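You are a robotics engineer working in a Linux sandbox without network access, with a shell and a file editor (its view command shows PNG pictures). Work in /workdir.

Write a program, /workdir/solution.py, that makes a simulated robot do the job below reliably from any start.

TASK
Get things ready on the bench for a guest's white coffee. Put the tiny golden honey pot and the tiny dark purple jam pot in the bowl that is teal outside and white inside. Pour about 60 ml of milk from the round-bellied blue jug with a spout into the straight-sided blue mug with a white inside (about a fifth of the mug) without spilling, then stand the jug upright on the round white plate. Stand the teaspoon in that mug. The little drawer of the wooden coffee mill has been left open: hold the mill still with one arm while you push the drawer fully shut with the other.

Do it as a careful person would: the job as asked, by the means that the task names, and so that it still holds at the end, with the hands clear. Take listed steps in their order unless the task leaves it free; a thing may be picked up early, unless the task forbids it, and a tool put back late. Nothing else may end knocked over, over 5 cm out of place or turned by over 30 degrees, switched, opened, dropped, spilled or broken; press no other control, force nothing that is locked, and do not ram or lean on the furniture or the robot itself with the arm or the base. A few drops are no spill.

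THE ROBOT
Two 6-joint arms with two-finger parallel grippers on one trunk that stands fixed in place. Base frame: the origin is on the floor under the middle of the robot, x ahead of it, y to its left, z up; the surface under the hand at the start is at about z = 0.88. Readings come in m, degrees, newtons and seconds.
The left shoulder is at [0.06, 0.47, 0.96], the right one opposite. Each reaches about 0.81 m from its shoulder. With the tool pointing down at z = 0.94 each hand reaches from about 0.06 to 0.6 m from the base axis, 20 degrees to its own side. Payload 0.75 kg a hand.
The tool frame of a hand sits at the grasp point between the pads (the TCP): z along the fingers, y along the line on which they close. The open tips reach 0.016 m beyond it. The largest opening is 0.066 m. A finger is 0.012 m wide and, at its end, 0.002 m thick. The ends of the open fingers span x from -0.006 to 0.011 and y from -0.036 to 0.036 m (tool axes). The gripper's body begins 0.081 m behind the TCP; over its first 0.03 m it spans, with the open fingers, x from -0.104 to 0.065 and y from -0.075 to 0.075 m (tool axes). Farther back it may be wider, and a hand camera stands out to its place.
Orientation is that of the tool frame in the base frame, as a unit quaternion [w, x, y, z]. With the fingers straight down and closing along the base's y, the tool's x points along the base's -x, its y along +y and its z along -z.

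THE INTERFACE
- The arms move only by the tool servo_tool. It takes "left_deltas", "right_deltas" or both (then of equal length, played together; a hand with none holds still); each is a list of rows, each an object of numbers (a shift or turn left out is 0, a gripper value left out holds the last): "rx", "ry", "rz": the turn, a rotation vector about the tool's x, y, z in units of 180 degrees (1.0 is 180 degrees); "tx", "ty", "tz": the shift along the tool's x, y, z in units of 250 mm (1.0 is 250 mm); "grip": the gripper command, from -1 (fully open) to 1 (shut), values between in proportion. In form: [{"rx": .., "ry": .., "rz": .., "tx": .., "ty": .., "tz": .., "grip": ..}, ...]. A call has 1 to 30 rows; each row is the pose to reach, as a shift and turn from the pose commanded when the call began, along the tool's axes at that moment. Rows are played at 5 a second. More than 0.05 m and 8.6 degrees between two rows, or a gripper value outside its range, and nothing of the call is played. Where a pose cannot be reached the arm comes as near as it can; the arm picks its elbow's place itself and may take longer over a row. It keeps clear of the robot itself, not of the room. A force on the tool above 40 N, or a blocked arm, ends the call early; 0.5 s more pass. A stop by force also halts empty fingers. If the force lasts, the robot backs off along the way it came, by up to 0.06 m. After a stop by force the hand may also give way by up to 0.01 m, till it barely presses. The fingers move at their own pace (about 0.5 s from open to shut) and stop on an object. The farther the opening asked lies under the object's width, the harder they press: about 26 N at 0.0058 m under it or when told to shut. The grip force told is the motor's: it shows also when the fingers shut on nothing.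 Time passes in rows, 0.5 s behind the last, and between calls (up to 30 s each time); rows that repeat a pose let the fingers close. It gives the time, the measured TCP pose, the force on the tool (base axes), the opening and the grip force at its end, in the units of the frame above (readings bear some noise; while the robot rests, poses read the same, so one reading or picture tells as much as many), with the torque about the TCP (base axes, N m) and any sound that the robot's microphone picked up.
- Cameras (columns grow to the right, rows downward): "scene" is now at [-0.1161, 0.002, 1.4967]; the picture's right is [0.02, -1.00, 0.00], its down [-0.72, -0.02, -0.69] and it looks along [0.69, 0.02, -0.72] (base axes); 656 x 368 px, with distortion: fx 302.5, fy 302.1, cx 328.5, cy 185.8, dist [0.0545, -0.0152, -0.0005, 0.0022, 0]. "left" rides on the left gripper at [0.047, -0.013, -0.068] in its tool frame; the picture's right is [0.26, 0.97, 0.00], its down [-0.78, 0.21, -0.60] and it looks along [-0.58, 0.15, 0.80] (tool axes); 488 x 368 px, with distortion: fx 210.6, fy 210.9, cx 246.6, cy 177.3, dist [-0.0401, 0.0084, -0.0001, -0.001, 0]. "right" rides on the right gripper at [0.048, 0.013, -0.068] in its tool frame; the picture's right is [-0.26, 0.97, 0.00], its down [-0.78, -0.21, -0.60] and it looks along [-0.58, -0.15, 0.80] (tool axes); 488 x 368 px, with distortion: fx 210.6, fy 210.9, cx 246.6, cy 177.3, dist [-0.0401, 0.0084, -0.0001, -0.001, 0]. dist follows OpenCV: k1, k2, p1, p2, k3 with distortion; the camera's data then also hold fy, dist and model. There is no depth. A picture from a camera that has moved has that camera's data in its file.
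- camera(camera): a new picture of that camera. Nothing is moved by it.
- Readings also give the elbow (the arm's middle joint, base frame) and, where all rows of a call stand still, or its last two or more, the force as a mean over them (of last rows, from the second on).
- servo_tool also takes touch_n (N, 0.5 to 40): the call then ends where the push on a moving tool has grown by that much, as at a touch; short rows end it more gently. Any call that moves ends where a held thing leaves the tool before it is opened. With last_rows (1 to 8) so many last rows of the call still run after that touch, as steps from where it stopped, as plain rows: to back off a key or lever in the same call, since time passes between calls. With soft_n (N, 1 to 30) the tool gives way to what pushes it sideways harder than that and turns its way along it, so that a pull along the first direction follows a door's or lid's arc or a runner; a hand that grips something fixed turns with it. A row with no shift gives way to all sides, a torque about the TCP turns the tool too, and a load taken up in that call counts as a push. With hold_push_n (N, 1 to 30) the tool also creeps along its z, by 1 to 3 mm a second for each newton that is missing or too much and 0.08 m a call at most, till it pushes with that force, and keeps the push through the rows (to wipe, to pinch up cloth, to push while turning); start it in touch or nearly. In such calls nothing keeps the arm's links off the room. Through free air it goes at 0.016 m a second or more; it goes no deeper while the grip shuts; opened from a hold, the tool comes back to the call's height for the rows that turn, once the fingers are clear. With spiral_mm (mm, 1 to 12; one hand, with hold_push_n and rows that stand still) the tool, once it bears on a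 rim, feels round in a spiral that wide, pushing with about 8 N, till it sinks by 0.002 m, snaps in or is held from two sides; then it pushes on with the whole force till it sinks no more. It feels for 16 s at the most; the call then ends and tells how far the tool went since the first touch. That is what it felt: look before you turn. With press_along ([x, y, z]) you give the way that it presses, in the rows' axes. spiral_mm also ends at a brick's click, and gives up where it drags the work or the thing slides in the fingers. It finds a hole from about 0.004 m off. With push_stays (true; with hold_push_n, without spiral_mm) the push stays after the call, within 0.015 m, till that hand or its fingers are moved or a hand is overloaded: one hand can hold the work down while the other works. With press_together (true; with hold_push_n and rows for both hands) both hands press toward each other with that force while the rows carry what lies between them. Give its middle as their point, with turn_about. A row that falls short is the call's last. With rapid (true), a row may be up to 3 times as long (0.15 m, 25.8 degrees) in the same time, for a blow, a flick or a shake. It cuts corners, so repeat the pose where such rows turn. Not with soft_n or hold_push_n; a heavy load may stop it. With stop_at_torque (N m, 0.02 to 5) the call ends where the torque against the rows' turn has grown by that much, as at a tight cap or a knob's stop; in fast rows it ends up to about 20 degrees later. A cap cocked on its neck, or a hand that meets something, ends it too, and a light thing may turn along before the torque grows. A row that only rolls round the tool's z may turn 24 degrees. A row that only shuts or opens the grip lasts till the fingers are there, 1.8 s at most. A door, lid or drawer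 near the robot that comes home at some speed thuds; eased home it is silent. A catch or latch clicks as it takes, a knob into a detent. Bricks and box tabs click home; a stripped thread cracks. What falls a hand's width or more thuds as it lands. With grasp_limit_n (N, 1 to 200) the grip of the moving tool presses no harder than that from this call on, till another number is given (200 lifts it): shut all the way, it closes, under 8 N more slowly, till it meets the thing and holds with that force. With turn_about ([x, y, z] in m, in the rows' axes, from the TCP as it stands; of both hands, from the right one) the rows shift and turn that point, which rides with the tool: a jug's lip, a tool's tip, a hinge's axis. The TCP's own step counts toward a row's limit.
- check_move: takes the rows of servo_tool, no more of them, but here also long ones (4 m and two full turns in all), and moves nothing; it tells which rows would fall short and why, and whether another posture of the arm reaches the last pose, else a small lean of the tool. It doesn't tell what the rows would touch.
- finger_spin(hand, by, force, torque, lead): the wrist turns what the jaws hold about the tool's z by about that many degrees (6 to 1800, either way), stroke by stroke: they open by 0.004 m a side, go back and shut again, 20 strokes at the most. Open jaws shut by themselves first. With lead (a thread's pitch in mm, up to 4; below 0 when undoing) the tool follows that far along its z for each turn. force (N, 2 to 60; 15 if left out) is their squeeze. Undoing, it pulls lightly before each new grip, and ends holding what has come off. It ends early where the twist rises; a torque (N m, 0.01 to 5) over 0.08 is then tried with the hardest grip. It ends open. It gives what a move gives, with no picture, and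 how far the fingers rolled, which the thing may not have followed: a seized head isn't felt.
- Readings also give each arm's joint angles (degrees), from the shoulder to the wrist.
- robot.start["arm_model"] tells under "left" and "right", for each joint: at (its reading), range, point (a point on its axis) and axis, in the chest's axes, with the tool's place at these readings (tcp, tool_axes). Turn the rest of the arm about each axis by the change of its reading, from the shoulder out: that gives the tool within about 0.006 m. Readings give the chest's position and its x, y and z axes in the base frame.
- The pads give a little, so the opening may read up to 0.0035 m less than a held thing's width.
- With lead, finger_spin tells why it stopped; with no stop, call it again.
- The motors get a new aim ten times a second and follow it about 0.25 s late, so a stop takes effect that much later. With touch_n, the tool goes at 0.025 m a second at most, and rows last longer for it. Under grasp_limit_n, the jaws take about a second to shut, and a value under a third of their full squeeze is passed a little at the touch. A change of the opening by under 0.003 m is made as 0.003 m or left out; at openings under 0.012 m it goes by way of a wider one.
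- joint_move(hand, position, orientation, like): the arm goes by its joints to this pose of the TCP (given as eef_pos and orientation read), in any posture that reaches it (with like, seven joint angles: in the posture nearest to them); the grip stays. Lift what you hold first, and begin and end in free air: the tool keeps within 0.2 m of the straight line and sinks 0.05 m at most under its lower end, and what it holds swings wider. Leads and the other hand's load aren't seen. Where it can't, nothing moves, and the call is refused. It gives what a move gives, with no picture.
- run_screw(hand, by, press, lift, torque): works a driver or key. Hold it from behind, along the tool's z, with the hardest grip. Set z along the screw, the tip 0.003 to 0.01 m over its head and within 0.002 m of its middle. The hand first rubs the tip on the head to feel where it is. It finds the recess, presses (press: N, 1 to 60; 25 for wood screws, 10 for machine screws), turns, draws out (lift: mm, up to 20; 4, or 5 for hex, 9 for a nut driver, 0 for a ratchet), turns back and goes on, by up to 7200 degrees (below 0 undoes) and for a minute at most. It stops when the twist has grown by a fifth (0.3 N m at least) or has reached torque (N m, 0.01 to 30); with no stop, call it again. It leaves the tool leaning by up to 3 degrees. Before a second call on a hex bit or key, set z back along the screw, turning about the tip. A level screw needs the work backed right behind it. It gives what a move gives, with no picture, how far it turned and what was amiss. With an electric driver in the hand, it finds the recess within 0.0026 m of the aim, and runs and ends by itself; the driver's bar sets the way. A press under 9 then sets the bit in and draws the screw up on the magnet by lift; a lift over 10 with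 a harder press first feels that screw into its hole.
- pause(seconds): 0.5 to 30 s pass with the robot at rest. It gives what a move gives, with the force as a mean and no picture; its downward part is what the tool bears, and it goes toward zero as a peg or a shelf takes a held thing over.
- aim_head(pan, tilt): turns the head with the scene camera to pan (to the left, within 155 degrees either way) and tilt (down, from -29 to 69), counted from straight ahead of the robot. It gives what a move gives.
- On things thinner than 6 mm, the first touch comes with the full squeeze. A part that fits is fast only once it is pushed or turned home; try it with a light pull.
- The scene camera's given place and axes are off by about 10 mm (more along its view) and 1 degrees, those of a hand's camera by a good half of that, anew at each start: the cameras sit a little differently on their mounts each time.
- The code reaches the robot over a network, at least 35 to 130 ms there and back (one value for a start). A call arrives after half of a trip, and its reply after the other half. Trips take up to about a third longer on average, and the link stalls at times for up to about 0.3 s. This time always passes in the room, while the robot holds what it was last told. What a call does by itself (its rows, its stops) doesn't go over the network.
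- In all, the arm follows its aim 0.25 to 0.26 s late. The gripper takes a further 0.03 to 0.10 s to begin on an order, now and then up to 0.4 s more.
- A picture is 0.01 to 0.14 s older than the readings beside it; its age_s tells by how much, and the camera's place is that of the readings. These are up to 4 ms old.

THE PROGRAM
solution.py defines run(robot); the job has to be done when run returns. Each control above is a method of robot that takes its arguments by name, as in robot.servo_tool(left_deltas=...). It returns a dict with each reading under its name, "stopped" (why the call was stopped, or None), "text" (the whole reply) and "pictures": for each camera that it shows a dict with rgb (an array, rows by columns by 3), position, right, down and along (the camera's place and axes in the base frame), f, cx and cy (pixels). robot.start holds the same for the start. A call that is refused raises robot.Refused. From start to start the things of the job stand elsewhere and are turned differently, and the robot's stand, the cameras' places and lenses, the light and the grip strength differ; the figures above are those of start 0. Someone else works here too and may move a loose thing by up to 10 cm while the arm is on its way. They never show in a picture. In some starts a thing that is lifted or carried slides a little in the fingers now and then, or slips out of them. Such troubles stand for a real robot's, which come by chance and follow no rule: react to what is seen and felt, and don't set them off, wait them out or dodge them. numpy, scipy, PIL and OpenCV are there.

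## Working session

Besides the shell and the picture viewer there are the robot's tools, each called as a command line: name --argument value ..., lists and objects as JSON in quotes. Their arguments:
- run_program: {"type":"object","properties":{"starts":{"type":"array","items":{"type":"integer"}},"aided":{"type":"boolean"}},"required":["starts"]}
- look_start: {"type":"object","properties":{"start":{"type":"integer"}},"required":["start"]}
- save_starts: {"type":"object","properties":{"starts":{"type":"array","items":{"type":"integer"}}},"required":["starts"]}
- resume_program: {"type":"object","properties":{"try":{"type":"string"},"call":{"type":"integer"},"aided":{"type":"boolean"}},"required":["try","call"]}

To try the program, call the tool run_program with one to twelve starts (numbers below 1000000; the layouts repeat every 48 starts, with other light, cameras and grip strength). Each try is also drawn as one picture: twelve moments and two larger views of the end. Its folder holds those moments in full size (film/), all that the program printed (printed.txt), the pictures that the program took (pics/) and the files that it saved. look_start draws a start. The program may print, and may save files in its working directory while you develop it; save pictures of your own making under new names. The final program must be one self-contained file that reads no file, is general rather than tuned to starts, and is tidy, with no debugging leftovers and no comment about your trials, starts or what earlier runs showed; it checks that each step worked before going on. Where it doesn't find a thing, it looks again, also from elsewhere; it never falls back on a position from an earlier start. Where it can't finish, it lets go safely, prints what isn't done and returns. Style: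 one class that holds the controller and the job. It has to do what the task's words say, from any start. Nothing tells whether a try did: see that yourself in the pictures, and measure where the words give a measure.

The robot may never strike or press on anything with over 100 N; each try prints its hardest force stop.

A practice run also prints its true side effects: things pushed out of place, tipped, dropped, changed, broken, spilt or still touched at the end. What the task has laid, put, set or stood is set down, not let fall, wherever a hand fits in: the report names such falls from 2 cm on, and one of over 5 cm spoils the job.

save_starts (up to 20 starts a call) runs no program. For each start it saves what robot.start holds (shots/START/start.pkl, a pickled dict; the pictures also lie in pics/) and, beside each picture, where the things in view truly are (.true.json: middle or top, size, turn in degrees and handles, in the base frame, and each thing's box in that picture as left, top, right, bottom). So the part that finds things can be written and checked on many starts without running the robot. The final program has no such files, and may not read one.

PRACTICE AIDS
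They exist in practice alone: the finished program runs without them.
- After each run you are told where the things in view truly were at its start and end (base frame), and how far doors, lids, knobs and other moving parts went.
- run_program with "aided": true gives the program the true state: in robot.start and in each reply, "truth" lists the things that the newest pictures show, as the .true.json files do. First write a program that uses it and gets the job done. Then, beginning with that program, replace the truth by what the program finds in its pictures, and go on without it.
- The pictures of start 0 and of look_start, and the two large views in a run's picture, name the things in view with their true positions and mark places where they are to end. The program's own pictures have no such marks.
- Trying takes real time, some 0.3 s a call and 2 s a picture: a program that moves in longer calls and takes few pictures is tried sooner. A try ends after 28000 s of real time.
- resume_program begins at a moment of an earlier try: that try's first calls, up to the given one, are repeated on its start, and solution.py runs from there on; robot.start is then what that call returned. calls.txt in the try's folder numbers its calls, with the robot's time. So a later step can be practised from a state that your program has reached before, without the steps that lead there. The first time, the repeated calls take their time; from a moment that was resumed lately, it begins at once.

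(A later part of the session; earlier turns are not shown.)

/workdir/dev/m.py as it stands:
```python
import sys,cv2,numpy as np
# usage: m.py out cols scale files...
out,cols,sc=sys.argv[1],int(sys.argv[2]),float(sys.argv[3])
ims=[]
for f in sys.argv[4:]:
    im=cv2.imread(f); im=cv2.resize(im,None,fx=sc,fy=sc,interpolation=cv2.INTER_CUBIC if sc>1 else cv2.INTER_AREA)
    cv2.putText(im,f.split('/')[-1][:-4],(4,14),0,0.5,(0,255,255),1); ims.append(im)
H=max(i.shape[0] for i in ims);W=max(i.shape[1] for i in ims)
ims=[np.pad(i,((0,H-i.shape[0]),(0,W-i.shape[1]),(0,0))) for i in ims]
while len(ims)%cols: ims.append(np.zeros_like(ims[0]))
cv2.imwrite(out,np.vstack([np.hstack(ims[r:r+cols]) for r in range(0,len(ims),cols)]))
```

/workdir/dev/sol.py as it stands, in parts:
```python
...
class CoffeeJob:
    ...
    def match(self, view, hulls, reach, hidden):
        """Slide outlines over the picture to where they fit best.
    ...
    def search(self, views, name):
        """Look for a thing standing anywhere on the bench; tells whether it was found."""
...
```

run_program --starts '[4,8,13,17]' --aided true

```text
start 4: the program ran to its end; ended at 417 s after 380 calls; force stops 1, the hardest at 40 N; side effects: none; picture: runs/032_start4/film.png
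truly, at the start (base frame, m): small honey pot middle [0.443, 0.238, 0.9], turned 45.0 degrees; bowl top [0.43, 0.42, 0.887], turned -5.0 degrees; small jam pot middle [0.454, 0.168, 0.9], turned 79.0 degrees; milk jug middle [0.369, 0.004, 0.93], turned -144.0 degrees; blue mug middle [0.451, -0.161, 0.924], turned 2.0 degrees; plate top [0.41, -0.36, 0.885], turned 0.0 degrees; coffee mill middle [0.581, 0.005, 0.978], turned -63.0 degrees; coffee mill drawer middle [0.518, -0.027, 0.921], slid to 0.06 (shut 0.0, open 0.075); teaspoon middle [0.32, -0.2, 0.887], turned -90.0 degrees; mug top [0.432, -0.162, 0.886], turned 2.0 degrees; coffee mill crank middle [0.609, -0.049, 1.101], turned to 0.0 degrees (shut 0.0, open 360.0); plate middle [0.41, -0.36, 0.891], turned 0.0 degrees; orange half middle [0.581, 0.188, 0.912], turned 8.0 degrees; lettuce leaf middle [0.577, -0.178, 0.894], turned -92.0 degrees; orange half middle [0.579, 0.271, 0.912], turned -67.0 degrees; teal breakfast bowl middle [0.43, 0.42, 0.911], turned -5.0 degrees
truly, at the end (base frame, m): small honey pot middle [0.443, 0.238, 0.9], turned 45.0 degrees; bowl top [0.43, 0.42, 0.887], turned -5.0 degrees; small jam pot middle [0.454, 0.168, 0.9], turned 79.0 degrees; milk jug middle [0.345, -0.043, 0.93], turned -149.0 degrees; blue mug middle [0.451, -0.161, 0.924], turned 2.0 degrees; plate top [0.41, -0.36, 0.885], turned 0.0 degrees; coffee mill middle [0.581, 0.005, 0.978], turned -63.0 degrees; coffee mill drawer middle [0.518, -0.027, 0.921], slid to 0.06 (shut 0.0, open 0.075); teaspoon middle [0.32, -0.2, 0.887], turned -90.0 degrees; coffee mill crank middle [0.609, -0.049, 1.101], turned to 0.0 degrees (shut 0.0, open 360.0); teal breakfast bowl middle [0.43, 0.42, 0.911],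 turned -5.0 degrees; lettuce leaf middle [0.577, -0.178, 0.894], turned -92.0 degrees; plate middle [0.41, -0.36, 0.891], turned 0.0 degrees; lettuce leaf middle [0.578, -0.27, 0.894], turned -89.0 degrees; orange half middle [0.581, 0.188, 0.912], turned 8.0 degrees; lettuce leaf middle [0.652, -0.178, 0.892], turned -82.0 degrees
truly, parts that move: coffee mill drawer slides from 0 (shut) to 75 (open) mm: 60 at the start, 60 to 60 on the way, 60 at the end; coffee mill crank turns from 0 (shut) to 360 (open) degrees: 0 at the start, 0 to 0 on the way, 0 at the end
52 10 88 0 x-1 z87.7 w59.8 g30 | 29 w59.8
68 18 88 -20 x-3 z86.8 w57.4 g29 | 44 w57.4 | 18N 35
60 18 82 -10 x-1 z81.2 w60.1 g29 | 14 w56.3
68 10 82 -10 x-2 z82.2 w59.4 g29 | 44 w59.2 | 17N 29
52 18 88 0 x-2 z87.2 w57.4 g27 | 40 w57.0 | 18N 40 | 15N 40 | 9N 23
60 18 85 0 x-1 z85.0 w57.9 g29 | 44 w57.2 | 18N 44 | 15N 44 | 8N 4
52 18 82 0 x0 z79.0 w61.4 g29 | 45 w61.2 | 16N 8
60 10 85 0 x-2 z84.4 w59.2 g29 | 32 w59.2
52 18 85 0 x-0 z84.9 w59.2 g29 | 11 w56.8
52 10 82 0 x1 z82.2 w60.7 g29 | 22 w59.2
60 10 82 0 x-2 z81.8 w59.6 g29 | 32 w58.7
60 10 88 0 x-2 z88.0 w59.6 g29 | 16 w59.4
68 18 82 -20 x-2 z82.0 w58.1 g28 | 29 w56.3
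68 10 88 0 x-1 z88.9 w60.3 g29 | 11 w60.1

start 8: the program ran to its end; ended at 63 s after 59 calls; force stops 0; side effects: none; picture: runs/032_start8/film.png
truly, at the start (base frame, m): small honey pot middle [0.361, 0.178, 0.9], turned 163.0 degrees; bowl top [0.322, 0.455, 0.887], turned 136.0 degrees; small jam pot middle [0.299, 0.209, 0.9], turned 91.0 degrees; milk jug middle [0.322, 0.005, 0.93], turned 133.0 degrees; blue mug middle [0.363, -0.134, 0.924], turned 14.0 degrees; plate top [0.326, -0.435, 0.885], turned -26.0 degrees; coffee mill middle [0.539, 0.052, 0.978], turned -124.0 degrees; coffee mill drawer middle [0.48, 0.091, 0.921], slid to 0.06 (shut 0.0, open 0.075); teaspoon middle [0.27, -0.15, 0.887], turned -90.0 degrees; mug top [0.345, -0.139, 0.886], turned 14.0 degrees; plate middle [0.326, -0.435, 0.891], turned -26.0 degrees; coffee mill crank middle [0.506, 0.002, 1.101], turned to 0.0 degrees (shut 0.0, open 360.0); lettuce leaf middle [0.529, -0.313, 0.893], turned -90.0 degrees; orange half middle [0.531, 0.238, 0.912], turned 8.0 degrees; orange half middle [0.529, 0.321, 0.912], turned -67.0 degrees; lettuce leaf middle [0.528, -0.22, 0.894], turned -89.0 degrees
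truly, at the end (base frame, m): small honey pot middle [0.361, 0.178, 0.9], turned 163.0 degrees; bowl top [0.322, 0.455, 0.887], turned 136.0 degrees; small jam pot middle [0.299, 0.209, 0.9], turned 91.0 degrees; milk jug middle [0.351, 0.024, 0.93], turned 131.0 degrees; blue mug middle [0.363, -0.134, 0.924], turned 14.0 degrees; coffee mill middle [0.539, 0.052, 0.978], turned -124.0 degrees; coffee mill drawer middle [0.48, 0.091, 0.921], slid to 0.06 (shut 0.0, open 0.075); teaspoon middle [0.27, -0.15, 0.887], turned -90.0 degrees; coffee mill crank middle [0.506, 0.002, 1.101], turned to 0.0 degrees (shut 0.0, open 360.0); teal breakfast bowl middle [0.322, 0.455, 0.911], turned 136.0 degrees; lettuce leaf middle [0.527, -0.128, 0.894], turned -92.0 degrees; lettuce leaf middle [0.528, -0.22, 0.894], turned -89.0 degrees; orange half middle [0.531, 0.238, 0.912], turned 8.0 degrees; tray of washed lettuce middle [0.565, -0.22, 0.892], turned -90.0 degrees; orange half middle [0.529, 0.321, 0.912], turned -67.0 degrees; orange half middle [0.53, 0.403, 0.912], turned 58.0 degrees
truly, parts that move: coffee mill drawer slides from 0 (shut) to 75 (open) mm: 60 at the start, 60 to 60 on the way, 60 at the end; coffee mill crank turns from 0 (shut) to 360 (open) degrees: 0 at the start, 0 to 0 on the way, 0 at the end
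68 10 88 20 x-1 z88.0 w60.0 g33 | 21 w59.6
52 18 88 20 x1 z88.3 w57.6 g33 | 46 w57.6 | 20N 46 | 17N 46 | 9N 17
60 10 85 no room
68 10 85 no room
68 10 82 no room
60 10 88 no room
52 10 88 no room
52 10 82 no room
52 18 85 no room
52 10 85 no room
60 10 82 no room
68 18 82 no room
60 18 85 no room
68 18 88 no room

start 13: the program ran to its end; ended at 337 s after 329 calls; force stops 0; side effects: milk jug tipped; spilled 127 ml or g; milk jug is still touched; something was spilt; picture: runs/032_start13/film.png
truly, at the start (base frame, m): small honey pot middle [0.295, 0.121, 0.9], turned 99.0 degrees; bowl top [0.332, 0.336, 0.887], turned 47.0 degrees; small jam pot middle [0.397, 0.126, 0.9], turned -152.0 degrees; milk jug middle [0.261, -0.048, 0.93], turned -94.0 degrees; blue mug middle [0.385, -0.238, 0.924], turned -178.0 degrees; plate top [0.36, -0.41, 0.885], turned 0.0 degrees; coffee mill middle [0.516, -0.028, 0.978], turned -159.0 degrees; coffee mill drawer middle [0.491, 0.038, 0.921], slid to 0.06 (shut 0.0, open 0.075); teaspoon middle [0.27, -0.25, 0.887], turned -90.0 degrees; coffee mill crank middle [0.46, -0.05, 1.101], turned to 0.0 degrees (shut 0.0, open 360.0); teal breakfast bowl middle [0.332, 0.336, 0.911], turned 47.0 degrees; egg middle [0.529, 0.452, 0.91], turned 161.0 degrees; egg middle [0.544, 0.494, 0.91], turned 95.0 degrees; egg middle [0.545, 0.535, 0.91], turned 57.0 degrees; lettuce leaf middle [0.527, -0.228, 0.894], turned -92.0 degrees; plate middle [0.36, -0.41, 0.891], turned 0.0 degrees
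truly, at the end (base frame, m): small honey pot middle [0.295, 0.121, 0.9], turned 99.0 degrees; bowl top [0.332, 0.336, 0.887], turned 47.0 degrees; small jam pot middle [0.397, 0.126, 0.9], turned -152.0 degrees; milk jug middle [0.169, -0.09, 0.872], turned -47.0 degrees; blue mug middle [0.385, -0.238, 0.924], turned -178.0 degrees; plate top [0.36, -0.41, 0.885], turned 0.0 degrees; coffee mill middle [0.516, -0.028, 0.978], turned -159.0 degrees; coffee mill drawer middle [0.491, 0.038, 0.921], slid to 0.06 (shut 0.0, open 0.075); teaspoon middle [0.27, -0.25, 0.887], turned -90.0 degrees; mug top [0.404, -0.237, 0.886], turned -178.0 degrees; coffee mill crank middle [0.46, -0.05, 1.101], turned to 0.0 degrees (shut 0.0, open 360.0); teal breakfast bowl middle [0.332, 0.336, 0.911], turned 47.0 degrees; lettuce leaf middle [0.527, -0.228, 0.894], turned -92.0 degrees; orange half middle [0.531, 0.138, 0.912], turned 8.0 degrees; orange half middle [0.53, 0.303, 0.912], turned 58.0 degrees; egg middle [0.529, 0.452, 0.91], turned 161.0 degrees
truly, parts that move: coffee mill drawer slides from 0 (shut) to 75 (open) mm: 60 at the start, 60 to 60 on the way, 60 at the end; coffee mill crank turns from 0 (shut) to 360 (open) degrees: 0 at the start, 0 to 0 on the way, 0 at the end
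60 10 85 0 x-3 z84.9 w59.1 g22 | 32 w59.4
60 18 88 0 x-1 z88.1 w58.1 g23 | 41 w57.8 | 21N 34
60 10 88 0 x-1 z87.9 w60.1 g23 | 9 w60.1
60 18 82 10 x-1 z82.2 w61.1 g23 | 18 w56.8
68 10 85 0 x-0 z84.5 w60.1 g23 | 33 w60.1
68 18 85 10 x-1 z83.8 w59.4 g23 | 20 w57.1
52 10 82 0 x1 z81.8 w61.7 g23 | 1 w59.4
52 10 85 0 x-0 z84.9 w60.1 g23 | 46 w60.1 | 23N 46 | 13N 21
60 18 85 0 x0 z85.9 w59.1 g23 | 0 w56.8
68 10 88 0 x-1 z87.8 w60.4 g23 | 8 w60.4
68 18 82 10 x1 z82.6 w59.7 g23 | 10 w56.8
52 18 88 0 x-1 z88.3 w57.8 g22 | 39 w57.8 | 22N 39 | 13N 9
52 18 82 0 x-0 z82.8 w60.1 g23 | 15 w56.8
52 18 82 the right arm was stopped in row 3 (right hand): the held thing left the tool

start 17: the program ran to its end; ended at 363 s after 291 calls; force stops 2, the hardest at 40 N; side effects: none; picture: runs/032_start17/film.png
truly, at the start (base frame, m): small honey pot middle [0.243, 0.29, 0.9], turned 65.0 degrees; bowl top [0.298, 0.416, 0.887], turned -167.0 degrees; small jam pot middle [0.426, 0.229, 0.9], turned -6.0 degrees; milk jug middle [0.354, 0.067, 0.93], turned -147.0 degrees; blue mug middle [0.382, -0.095, 0.924], turned -97.0 degrees; plate top [0.344, -0.373, 0.885], turned 7.0 degrees; coffee mill middle [0.567, 0.058, 0.978], turned -37.0 degrees; coffee mill drawer middle [0.525, 0.001, 0.921], slid to 0.06 (shut 0.0, open 0.075); teaspoon middle [0.27, -0.15, 0.887], turned -90.0 degrees; mug top [0.384, -0.077, 0.886], turned -97.0 degrees; coffee mill crank middle [0.615, 0.022, 1.101], turned to 0.0 degrees (shut 0.0, open 360.0); lettuce leaf middle [0.527, -0.128, 0.894], turned -92.0 degrees; plate middle [0.344, -0.373, 0.891], turned 7.0 degrees; teal breakfast bowl middle [0.298, 0.416, 0.911], turned -167.0 degrees; lettuce leaf middle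 [0.528, -0.22, 0.894], turned -89.0 degrees; orange half middle [0.531, 0.238, 0.912], turned 8.0 degrees
truly, at the end (base frame, m): small honey pot middle [0.243, 0.29, 0.9], turned 65.0 degrees; bowl top [0.298, 0.416, 0.887], turned -167.0 degrees; small jam pot middle [0.426, 0.229, 0.9], turned -6.0 degrees; milk jug middle [0.315, -0.008, 0.93], turned -127.0 degrees; blue mug middle [0.381, -0.098, 0.924], turned -100.0 degrees; coffee mill middle [0.567, 0.058, 0.978], turned -37.0 degrees; coffee mill drawer middle [0.525, 0.001, 0.921], slid to 0.06 (shut 0.0, open 0.075); teaspoon middle [0.27, -0.15, 0.887], turned -90.0 degrees; mug top [0.385, -0.08, 0.886], turned -100.0 degrees; teal breakfast bowl middle [0.298, 0.416, 0.911], turned -167.0 degrees; lettuce leaf middle [0.527, -0.128, 0.894], turned -92.0 degrees; coffee mill crank middle [0.615, 0.022, 1.101], turned to 0.0 degrees (shut 0.0, open 360.0); orange half middle [0.529, 0.321, 0.912], turned -67.0 degrees; orange half middle [0.53, 0.403, 0.912], turned 58.0 degrees; lettuce leaf middle [0.528, -0.22, 0.894], turned -89.0 degrees; orange half middle [0.531, 0.238, 0.912], turned 8.0 degrees
truly, parts that move: coffee mill drawer slides from 0 (shut) to 75 (open) mm: 60 at the start, 60 to 60 on the way, 60 at the end; coffee mill crank turns from 0 (shut) to 360 (open) degrees: 0 at the start, 0 to 0 on the way, 0 at the end
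52 10 88 0 x-1 z88.0 w59.8 g22 | 25 w59.5
68 10 82 -10 x-2 z81.9 w59.8 g22 | 17 w58.6
52 10 82 -20 x-1 z82.3 w60.0 g22 | 31 w58.8
68 18 85 -20 x-1 z85.4 w57.4 g22 | 46 w57.4 | 22N 46 | 14N 46 | 11N 46
68 10 85 -10 x0 z85.7 w59.8 g22 | 20 w59.5
52 18 85 -20 x0 z84.5 w59.5 g22 | 32 w58.6
60 18 88 -20 x-0 z89.3 w57.6 g22 | 45 w57.6 | 22N 43 | 13N 42 | 10N 15
60 10 88 no room
68 18 88 no room
60 18 82 no room
52 18 82 no room
52 18 88 20 x-3 z92.2 w57.1 g22 | 4 w57.6
60 10 82 -10 x-0 z81.4 w60.0 g22 | 25 w58.6
68 18 82 -20 x-1 z82.5 w58.8 g22 | 15 w55.7
```

```bash
cd /workdir/dev
cat > /tmp/s.py <<'E'
import glob,re
for f in sorted(glob.glob('/workdir/runs/01[68]*/log.txt')+glob.glob('/workdir/runs/021*/log.txt')):
    on=False; sh=[]; ws=[]; ls=[]
    for l in open(f):
        m=re.search(r'gripped jug ([\d.]+)',l)
        if m and float(m[1])<.02: on=True
        if 'set down jug' in l or 'STEP stand the tea' in l: on=False
        if on:
            m=re.match(r'  \[\d+\].* (right|left) ',l)
            if m:
                j=re.search(r'jug:([\d.]+)',l); (sh if m[1]=='right' else ls).append(j[1] if j else 'G' if re.search('GONE.*jug',l) else '-')
            m=re.search(r'servo r .* w=([\d.]+)',l)
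            if m: ws.append(float(m[1]))
    if ws: print(f.split('/')[3],min(ws),max(ws),' '.join(sh[:12]),'| L',' '.join(ls[:8]))
E
python3 /tmp/s.py; python3 m.py /tmp/a.png 3 0.42 ../runs/021_start138/ov_032*.jpg ../runs/021_start138/ov_033*.jpg ../runs/021_start138/ov_034*.jpg
```

```text
016_start103 0.0067 0.0091 0.94 G G - | L - - - - - - - -
016_start106 0.0056 0.0062 0.94 0.71 0.68 - - 0.68 0.72 | L 0.93 0.95 0.95 0.97
016_start66 0.0059 0.0062 1.00 1.00 0.87 0.76 0.82 0.84 0.96 | L 0.90 0.90 0.87 0.87
016_start71 0.0058 0.007 0.94 0.98 0.88 0.98 0.98 - - | L 0.81 0.81 0.77 0.69
016_start85 0.006 0.0061 0.99 0.98 0.98 0.99 0.98 0.84 0.88 | L 0.83 0.77 0.75 0.75
016_start90 0.0078 0.009 0.98 - - - - - - - | L 0.83 0.90 0.68 0.64 0.74
016_start95 0.0059 0.0059 0.65 - - - - - - - | L 0.76 0.84 0.85 0.88 0.77
016_start99 0.0062 0.007 0.88 0.66 0.90 - - - - | L 0.97 0.94 0.82 0.86
021_start108 0.0064 0.0075 0.68 0.76 0.87 0.90 1.00 1.00 1.00 0.37 | L 0.89 0.89 0.83 0.95 0.85
021_start114 0.006 0.006 1.00 0.76 0.95 0.89 0.98 0.98 0.53 0.56 | L 0.73 0.68 0.70 0.73 0.69
021_start133 0.0062 0.0062 0.96 0.94 0.97 0.98 0.96 0.86 0.91 | L 0.79 0.78 0.79 0.79
021_start138 0.0 0.0655 1.00 G G 0.55 0.63 - - - - - - - | L - - - - - - - -
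021_start140 0.0068 0.0072 0.98 0.77 0.91 - - - - - | L 0.78 0.73 0.84 0.78 0.81
021_start147 0.0062 0.0076 0.85 0.87 0.81 0.91 0.77 0.79 | L 0.91 0.84 0.86
021_start154 0.007 0.0082 1.00 0.91 - - - - - - | L 0.73 G 0.36 0.40 0.57
021_start173 0.0064 0.0067 0.71 0.78 0.93 0.88 - 0.91 - 0.93 | L 0.70 0.69 0.65 0.72 0.75
```

View /tmp/a.png

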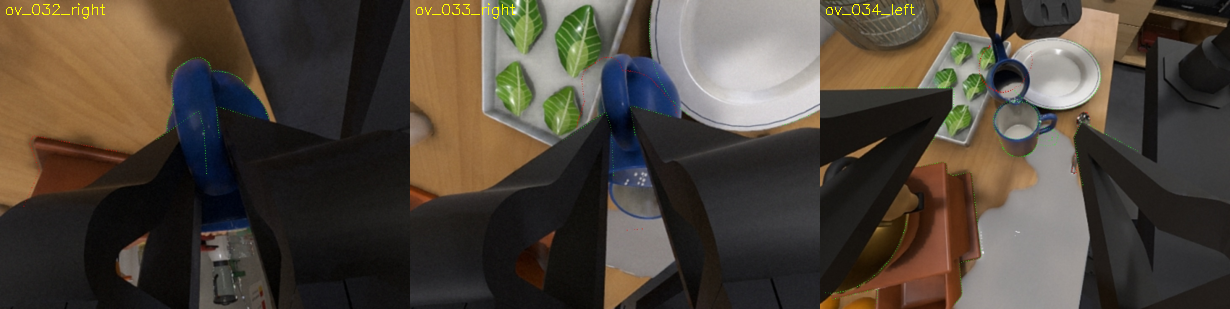

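```bash
cd /workdir; grep -n -A22 "gripped jug 0.00" runs/016_start103/log.txt | cut -c1-190 | head -40; cat runs/016_start103/printed.txt | head; ls runs/016_start103 | grep ov_0[3-5] | tr '\n' ' '
```

```text
164: t=104.3 gripped jug 0.0091 32.6
165-      #99 servo r n=3 t=105.5 p=[0.3887, 0.037, 0.9747] w=0.0091 g=33.0 F=[-22.3, -28.4, -15.3] q=[51, 47, 36, 20, 84, -61] 
166-  [45] t=105.5 cpu=9 right jug:0.94 
167- t=105.5 pour plan 0.0021 [310. -32.] [ 0.503 -0.034  1.16 ]
168-      #101 servo r n=24 t=107.5 p=[0.3886, 0.0237, 0.9561] w=0.0087 g=33.5 F=[-20.8, -25.2, -9.8] q=[50, 46, 41, 19, 83, -63] stopped in row 3 (right hand): the force on the tool passed 
169-      #102 joint r n=0 t=108.2 p=[0.3909, 0.0271, 0.9572] w=0.0087 g=33.0 F=[-0.5, -2.4, -1.9] q=[50, 46, 40, 19, 83, -62]  stops so far: 1, the hardest at 40 N
170-      #103 servo r n=30 t=109.8 p=[0.3903, 0.0212, 0.9611] w=0.0087 g=32.9 F=[-20.3, -24.5, -10.5] q=[50, 45, 42, 19, 83, -63] stopped in row 5 (right hand): the force on the tool passed
171-      #104 joint r n=0 t=110.5 p=[0.3912, 0.023, 0.961] w=0.0087 g=32.9 F=[-21.3, -28.0, -12.1] q=[50, 45, 41, 19, 83, -63]  stops so far: 2, the hardest at 40 N
172-      #105 servo r n=30 t=112.8 p=[0.3904, 0.0203, 0.9603] w=0.0087 g=33.1 F=[-12.2, -15.6, -6.1] q=[50, 45, 42, 19, 83, -63] stopped in row 9 (right hand): the force on the tool passed 
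173-      #106 joint r n=0 t=113.6 p=[0.3919, 0.0224, 0.9609] w=0.0087 g=33.0 F=[-22.9, -25.9, -11.7] q=[50, 45, 41, 19, 83, -63]  stops so far: 3, the hardest at 40 N
174- t=113.6 TROUBLE the right arm was stopped: stopped in row 9 (right hand): the force on the tool passed its limit at 40 N (the readings are from after the stop); the commanded pose is no
175-  [46] t=113.6 cpu=10 scene bowl:0.71 jug:0.94 mug:0.70 
176- t=113.6 pour plan 0.0021 [310. -32.] [ 0.504 -0.034  1.16 ]
177-      #108 servo r n=21 t=115.4 p=[0.3946, -0.004, 0.9594] w=0.0084 g=32.6 F=[-16.2, -20.2, -6.5] q=[50, 42, 47, 14, 84, -60] stopped in row 5 (right hand): the force on the tool passed 
178-      #109 joint r n=0 t=116.2 p=[0.3975, 0.0, 0.9603] w=0.0082 g=33.0 F=[7.6, 8.4, 4.1] q=[50, 42, 46, 14, 83, -61]  stops so far: 4, the hardest at 40 N
179-      #110 servo r n=30 t=117.8 p=[0.3968, -0.0086, 0.9607] w=0.008 g=33.1 F=[-8.4, -10.7, -5.2] q=[50, 42, 47, 13, 84, -60] stopped in row 6 (right hand): the force on the tool passed i
180-      #111 joint r n=0 t=118.6 p=[0.3982, -0.0064, 0.9612] w=0.0078 g=33.1 F=[-21.7, -24.7, -12.1] q=[49, 42, 46, 13, 84, -61]  stops so far: 5, the hardest at 40 N
181-      #112 servo r n=30 t=121.1 p=[0.3979, -0.0097, 0.9625] w=0.0076 g=33.1 F=[-8.0, -9.9, -4.4] q=[49, 41, 47, 13, 84, -61] stopped in row 10 (right hand): the force on the tool passed 
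182-      #113 joint r n=0 t=121.9 p=[0.3997, -0.0073, 0.9628] w=0.0074 g=33.2 F=[-22.1, -25.2, -12.9] q=[49, 42, 46, 13, 84, -61]  stops so far: 6, the hardest at 40 N
183- t=121.9 TROUBLE the right arm was stopped: stopped in row 10 (right hand): the force on the tool passed its limit at 40 N (the readings are from after the stop); the commanded pose is n
184-  [47] t=121.9 cpu=10 scene bowl:0.70 jug:0.87 GONE mug
185-      #115 servo r n=21 t=123.9 p=[0.3915, -0.0796, 0.9649] w=0.007 g=32.9 F=[-17.1, -18.3, -9.8] q=[44, 29, 68, 14, 79, -68] stopped in row 7 (right hand): the force on the tool passed 
186-      #116 joint r n=0 t=124.7 p=[0.392, -0.0814, 0.964] w=0.0068 g=32.9 F=[18.1, 15.4, 6.2] q=[44, 29, 68, 14, 79, -68]  stops so far: 7, the hardest at 40 N
--
275: t=172.9 gripped jug 0.0086 32.7
276-      #164 servo r n=3 t=174.1 p=[0.3757, 0.0301, 0.9738] w=0.0089 g=32.6 F=[-18.1, -17.2, -22.4] q=[53, 37, 54, 16, 71, -42]  stops so far: 9, the hardest at 40 N
277-  [81] t=174.1 cpu=17 right  
278-      #166 servo r n=30 t=175.6 p=[0.3702, 0.0193, 0.9606] w=0.008 g=33.2 F=[-18.5, -24.7, -9.8] q=[52, 36, 58, 16, 71, -42] stopped in row 3 (right hand): the force on the tool passed i
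279-      #167 joint r n=0 t=176.4 p=[0.3706, 0.0205, 0.9592] w=0.008 g=32.8 F=[-16.1, -16.2, -1.7] q=[52, 37, 57, 16, 71, -42]  stops so far: 10, the hardest at 40 N
280- t=176.4 TROUBLE the right arm was stopped: stopped in row 3 (right hand): the force on the tool passed its limit at 40 N (the readings are from after the stop); the commanded pose is no
281-  [82] t=176.4 cpu=17 scene bowl:0.73 jug:0.57 
282-      #169 servo r n=30 t=178.1 p=[0.376, -0.0139, 0.9594] w=0.0082 g=32.6 F=[-13.9, -20.0, -8.3] q=[50, 31, 66, 17, 69, -45] stopped in row 5 (right hand): the force on the tool passed 
283-      #170 joint r n=0 t=178.8 p=[0.3768, -0.0125, 0.959] w=0.0082 g=32.8 F=[-9.6, -6.7, 0.7] q=[50, 32, 66, 17, 69, -45]  stops so far: 11, the hardest at 40 N
284- t=178.8 TROUBLE the right arm was stopped: stopped in row 5 (right hand): the force on the tool passed its limit at 40 N (the readings are from after the stop); the commanded pose is no
285-  [83] t=178.8 cpu=17 scene bowl:0.74 GONE jug
286-      #172 servo r n=22 t=180.4 p=[0.3742, -0.0334, 0.959] w=0.0087 g=33.2 F=[-13.3, -16.6, -5.3] q=[48, 29, 71, 18, 68, -50] stopped in row 5 (right hand): the force on the tool passed 
287-      #173 joint r n=0 t=181.2 p=[0.3748, -0.0319, 0.9592] w=0.0086 g=32.8 F=[-1.7, 1.9, -11.9] q=[48, 29, 71, 18, 68, -49]  stops so far: 12, the hardest at 40 N
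288- t=181.2 TROUBLE the right arm was stopped: stopped in row 5 (right hand): the force on the tool passed its limit at 40 N (the readings are from after the stop); the commanded pose is no
289-  [84] t=181.2 cpu=18 scene bowl:0.74 GONE jug
290-      #175 servo r n=22 t=182.6 p=[0.3731, -0.0375, 0.958] w=0.0087 g=33.2 F=[-10.5, -11.0, -4.8] q=[48, 28, 72, 18, 68, -50] stopped in row 4 (right hand): the force on the tool passed 
At 114 s: the right arm was stopped: stopped in row 9 (right hand): the force on the tool passed its limit at 40 N (the readings are from after the stop); the commanded pose is now the measured one.
At 122 s: the right arm was stopped: stopped in row 10 (right hand): the force on the tool passed its limit at 40 N (the readings are from after the stop); the commanded pose is now the measured one.
At 125 s: the right arm was stopped: stopped in row 7 (right hand): the force on the tool passed its limit at 40 N (the readings are from after the stop); the commanded pose is now the measured one.
At 139 s: there is no room to pour.
At 141 s: there is no room to pour.
At 176 s: the right arm was stopped: stopped in row 3 (right hand): the force on the tool passed its limit at 40 N (the readings are from after the stop); the commanded pose is now the measured one.
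At 179 s: the right arm was stopped: stopped in row 5 (right hand): the force on the tool passed its limit at 40 N (the readings are from after the stop); the commanded pose is now the measured one.
At 181 s: the right arm was stopped: stopped in row 5 (right hand): the force on the tool passed its limit at 40 N (the readings are from after the stop); the commanded pose is now the measured one.
At 183 s: the right arm was stopped: stopped in row 4 (right hand): the force on the tool passed its limit at 40 N (the readings are from after the stop); the commanded pose is now the measured one.
At 186 s: the right arm was stopped: stopped in row 4 (right hand): the force on the tool passed its limit at 40 N (the readings are from after the stop); the commanded pose is now the measured one.
ov_030_left.jpg ov_031_left.jpg ov_032_left.jpg ov_033_left.jpg ov_034_scene.jpg ov_035_left.jpg ov_036_left.jpg ov_037_left.jpg ov_038_left.jpg ov_039_left.jpg ov_040_left.jpg ov_041_left.jpg ov_042_right.jpg ov_043_right.jpg ov_044_right.jpg ov_045_right.jpg ov_046_scene.jpg ov_047_scene.jpg ov_048_scene.jpg ov_049_scene.jpg ov_050_scene.jpg ov_051_left.jpg ov_052_scene.jpg ov_053_left.jpg ov_054_scene.jpg ov_055_left.jpg ov_056_scene.jpg ov_057_left.jpg ov_058_scene.jpg ov_059_scene.jpg 
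```

View /workdir/runs/016_start103/film.png

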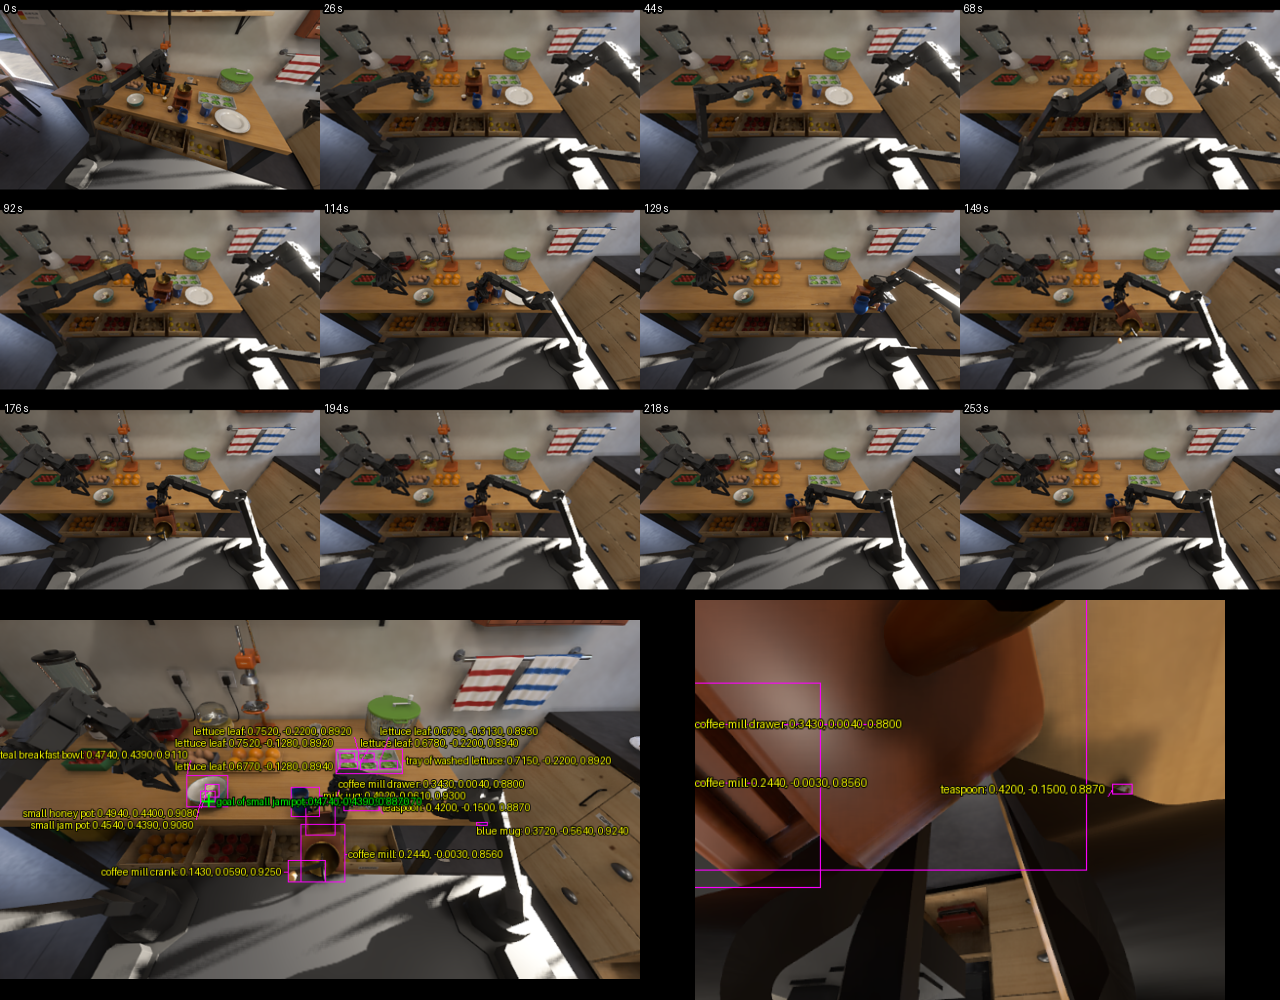

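```bash
cd /workdir; wc -l dev/src/*; ls dev runs | head -150
```

```text
  213 dev/src/a_head.py
  132 dev/src/b_state.py
  471 dev/src/c_vision.py
  298 dev/src/d_motion.py
  187 dev/src/e_handling.py
  439 dev/src/f_job.py
 1740 total
dev:
boxcal.py
boxcal2.py
build.py
col0.py
col1.pkl
col1.py
crops.py
dbg.py
ed.py
err.py
fake.py
fing.py
first.pkl
fit1.py
fit2.pkl
fit2.py
fric.py
j1.txt
j2.txt
kin.py
lg.py
m.py
mkres.py
ov_001_left.jpg
ov_002_right.jpg
ov_003_scene.jpg
ov_004_left.jpg
ov_005_right.jpg
ov_006_scene.jpg
ov_007_right.jpg
ov_008_scene.jpg
ov_009_right.jpg
ov_010_scene.jpg
ov_011_left.jpg
ov_012_right.jpg
p1.py
p2.py
poses.pkl
rec.py
replay.py
shapes0.py
sheet.py
sheet0.png
sheet1.png
sheet2.png
sheet3.png
snap.py
sol.py
sp.pkl
sp2.png
sp30.png
spoonviews.pkl
src
src_old_012
src_old_015
src_old_016
src_old_020
src_old_021
t_f.py
t_find.py
t_first.py
t_g.py
t_h.py
t_job.py
t_jug.py
t_level.py
t_level2.py
t_link.py
t_look.py
t_m.py
t_mill.py
t_mill2.py
t_mv.py
t_n.py
t_near.py
t_p.py
t_q3.py
t_q4.py
t_r.py
t_s.py
t_slide.py
t_sp.py
t_sp2.py
t_sp3.py
t_x.py
tf.txt
v.png
v1.png
vis.py
x_g.py
x_gather.py
x_handle.py
x_handle2.py
x_margin.py
x_mill.py
x_pour.py
x_slip.py
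x_sp.py

runs:
004_start0
005_start0
006_start13
006_start37
007_start18
007_start2
007_start26
007_start30
007_start37
007_start38
007_start42
007_start47
007_start54
007_start55
007_start58
007_start7
008_start13
008_start17
009_start13
009_start17
009_start19
009_start32
010_start1
010_start13
010_start19
010_start35
011_start1
011_start13
011_start19
011_start35
012_start1
012_start13
012_start18
012_start35
013_start0
013_start23
013_start29
013_start37
014_start0
014_start23
014_start42
014_start47
015_start0
015_start16
015_start3
015_start47
016_start103
016_start106
016_start66
```

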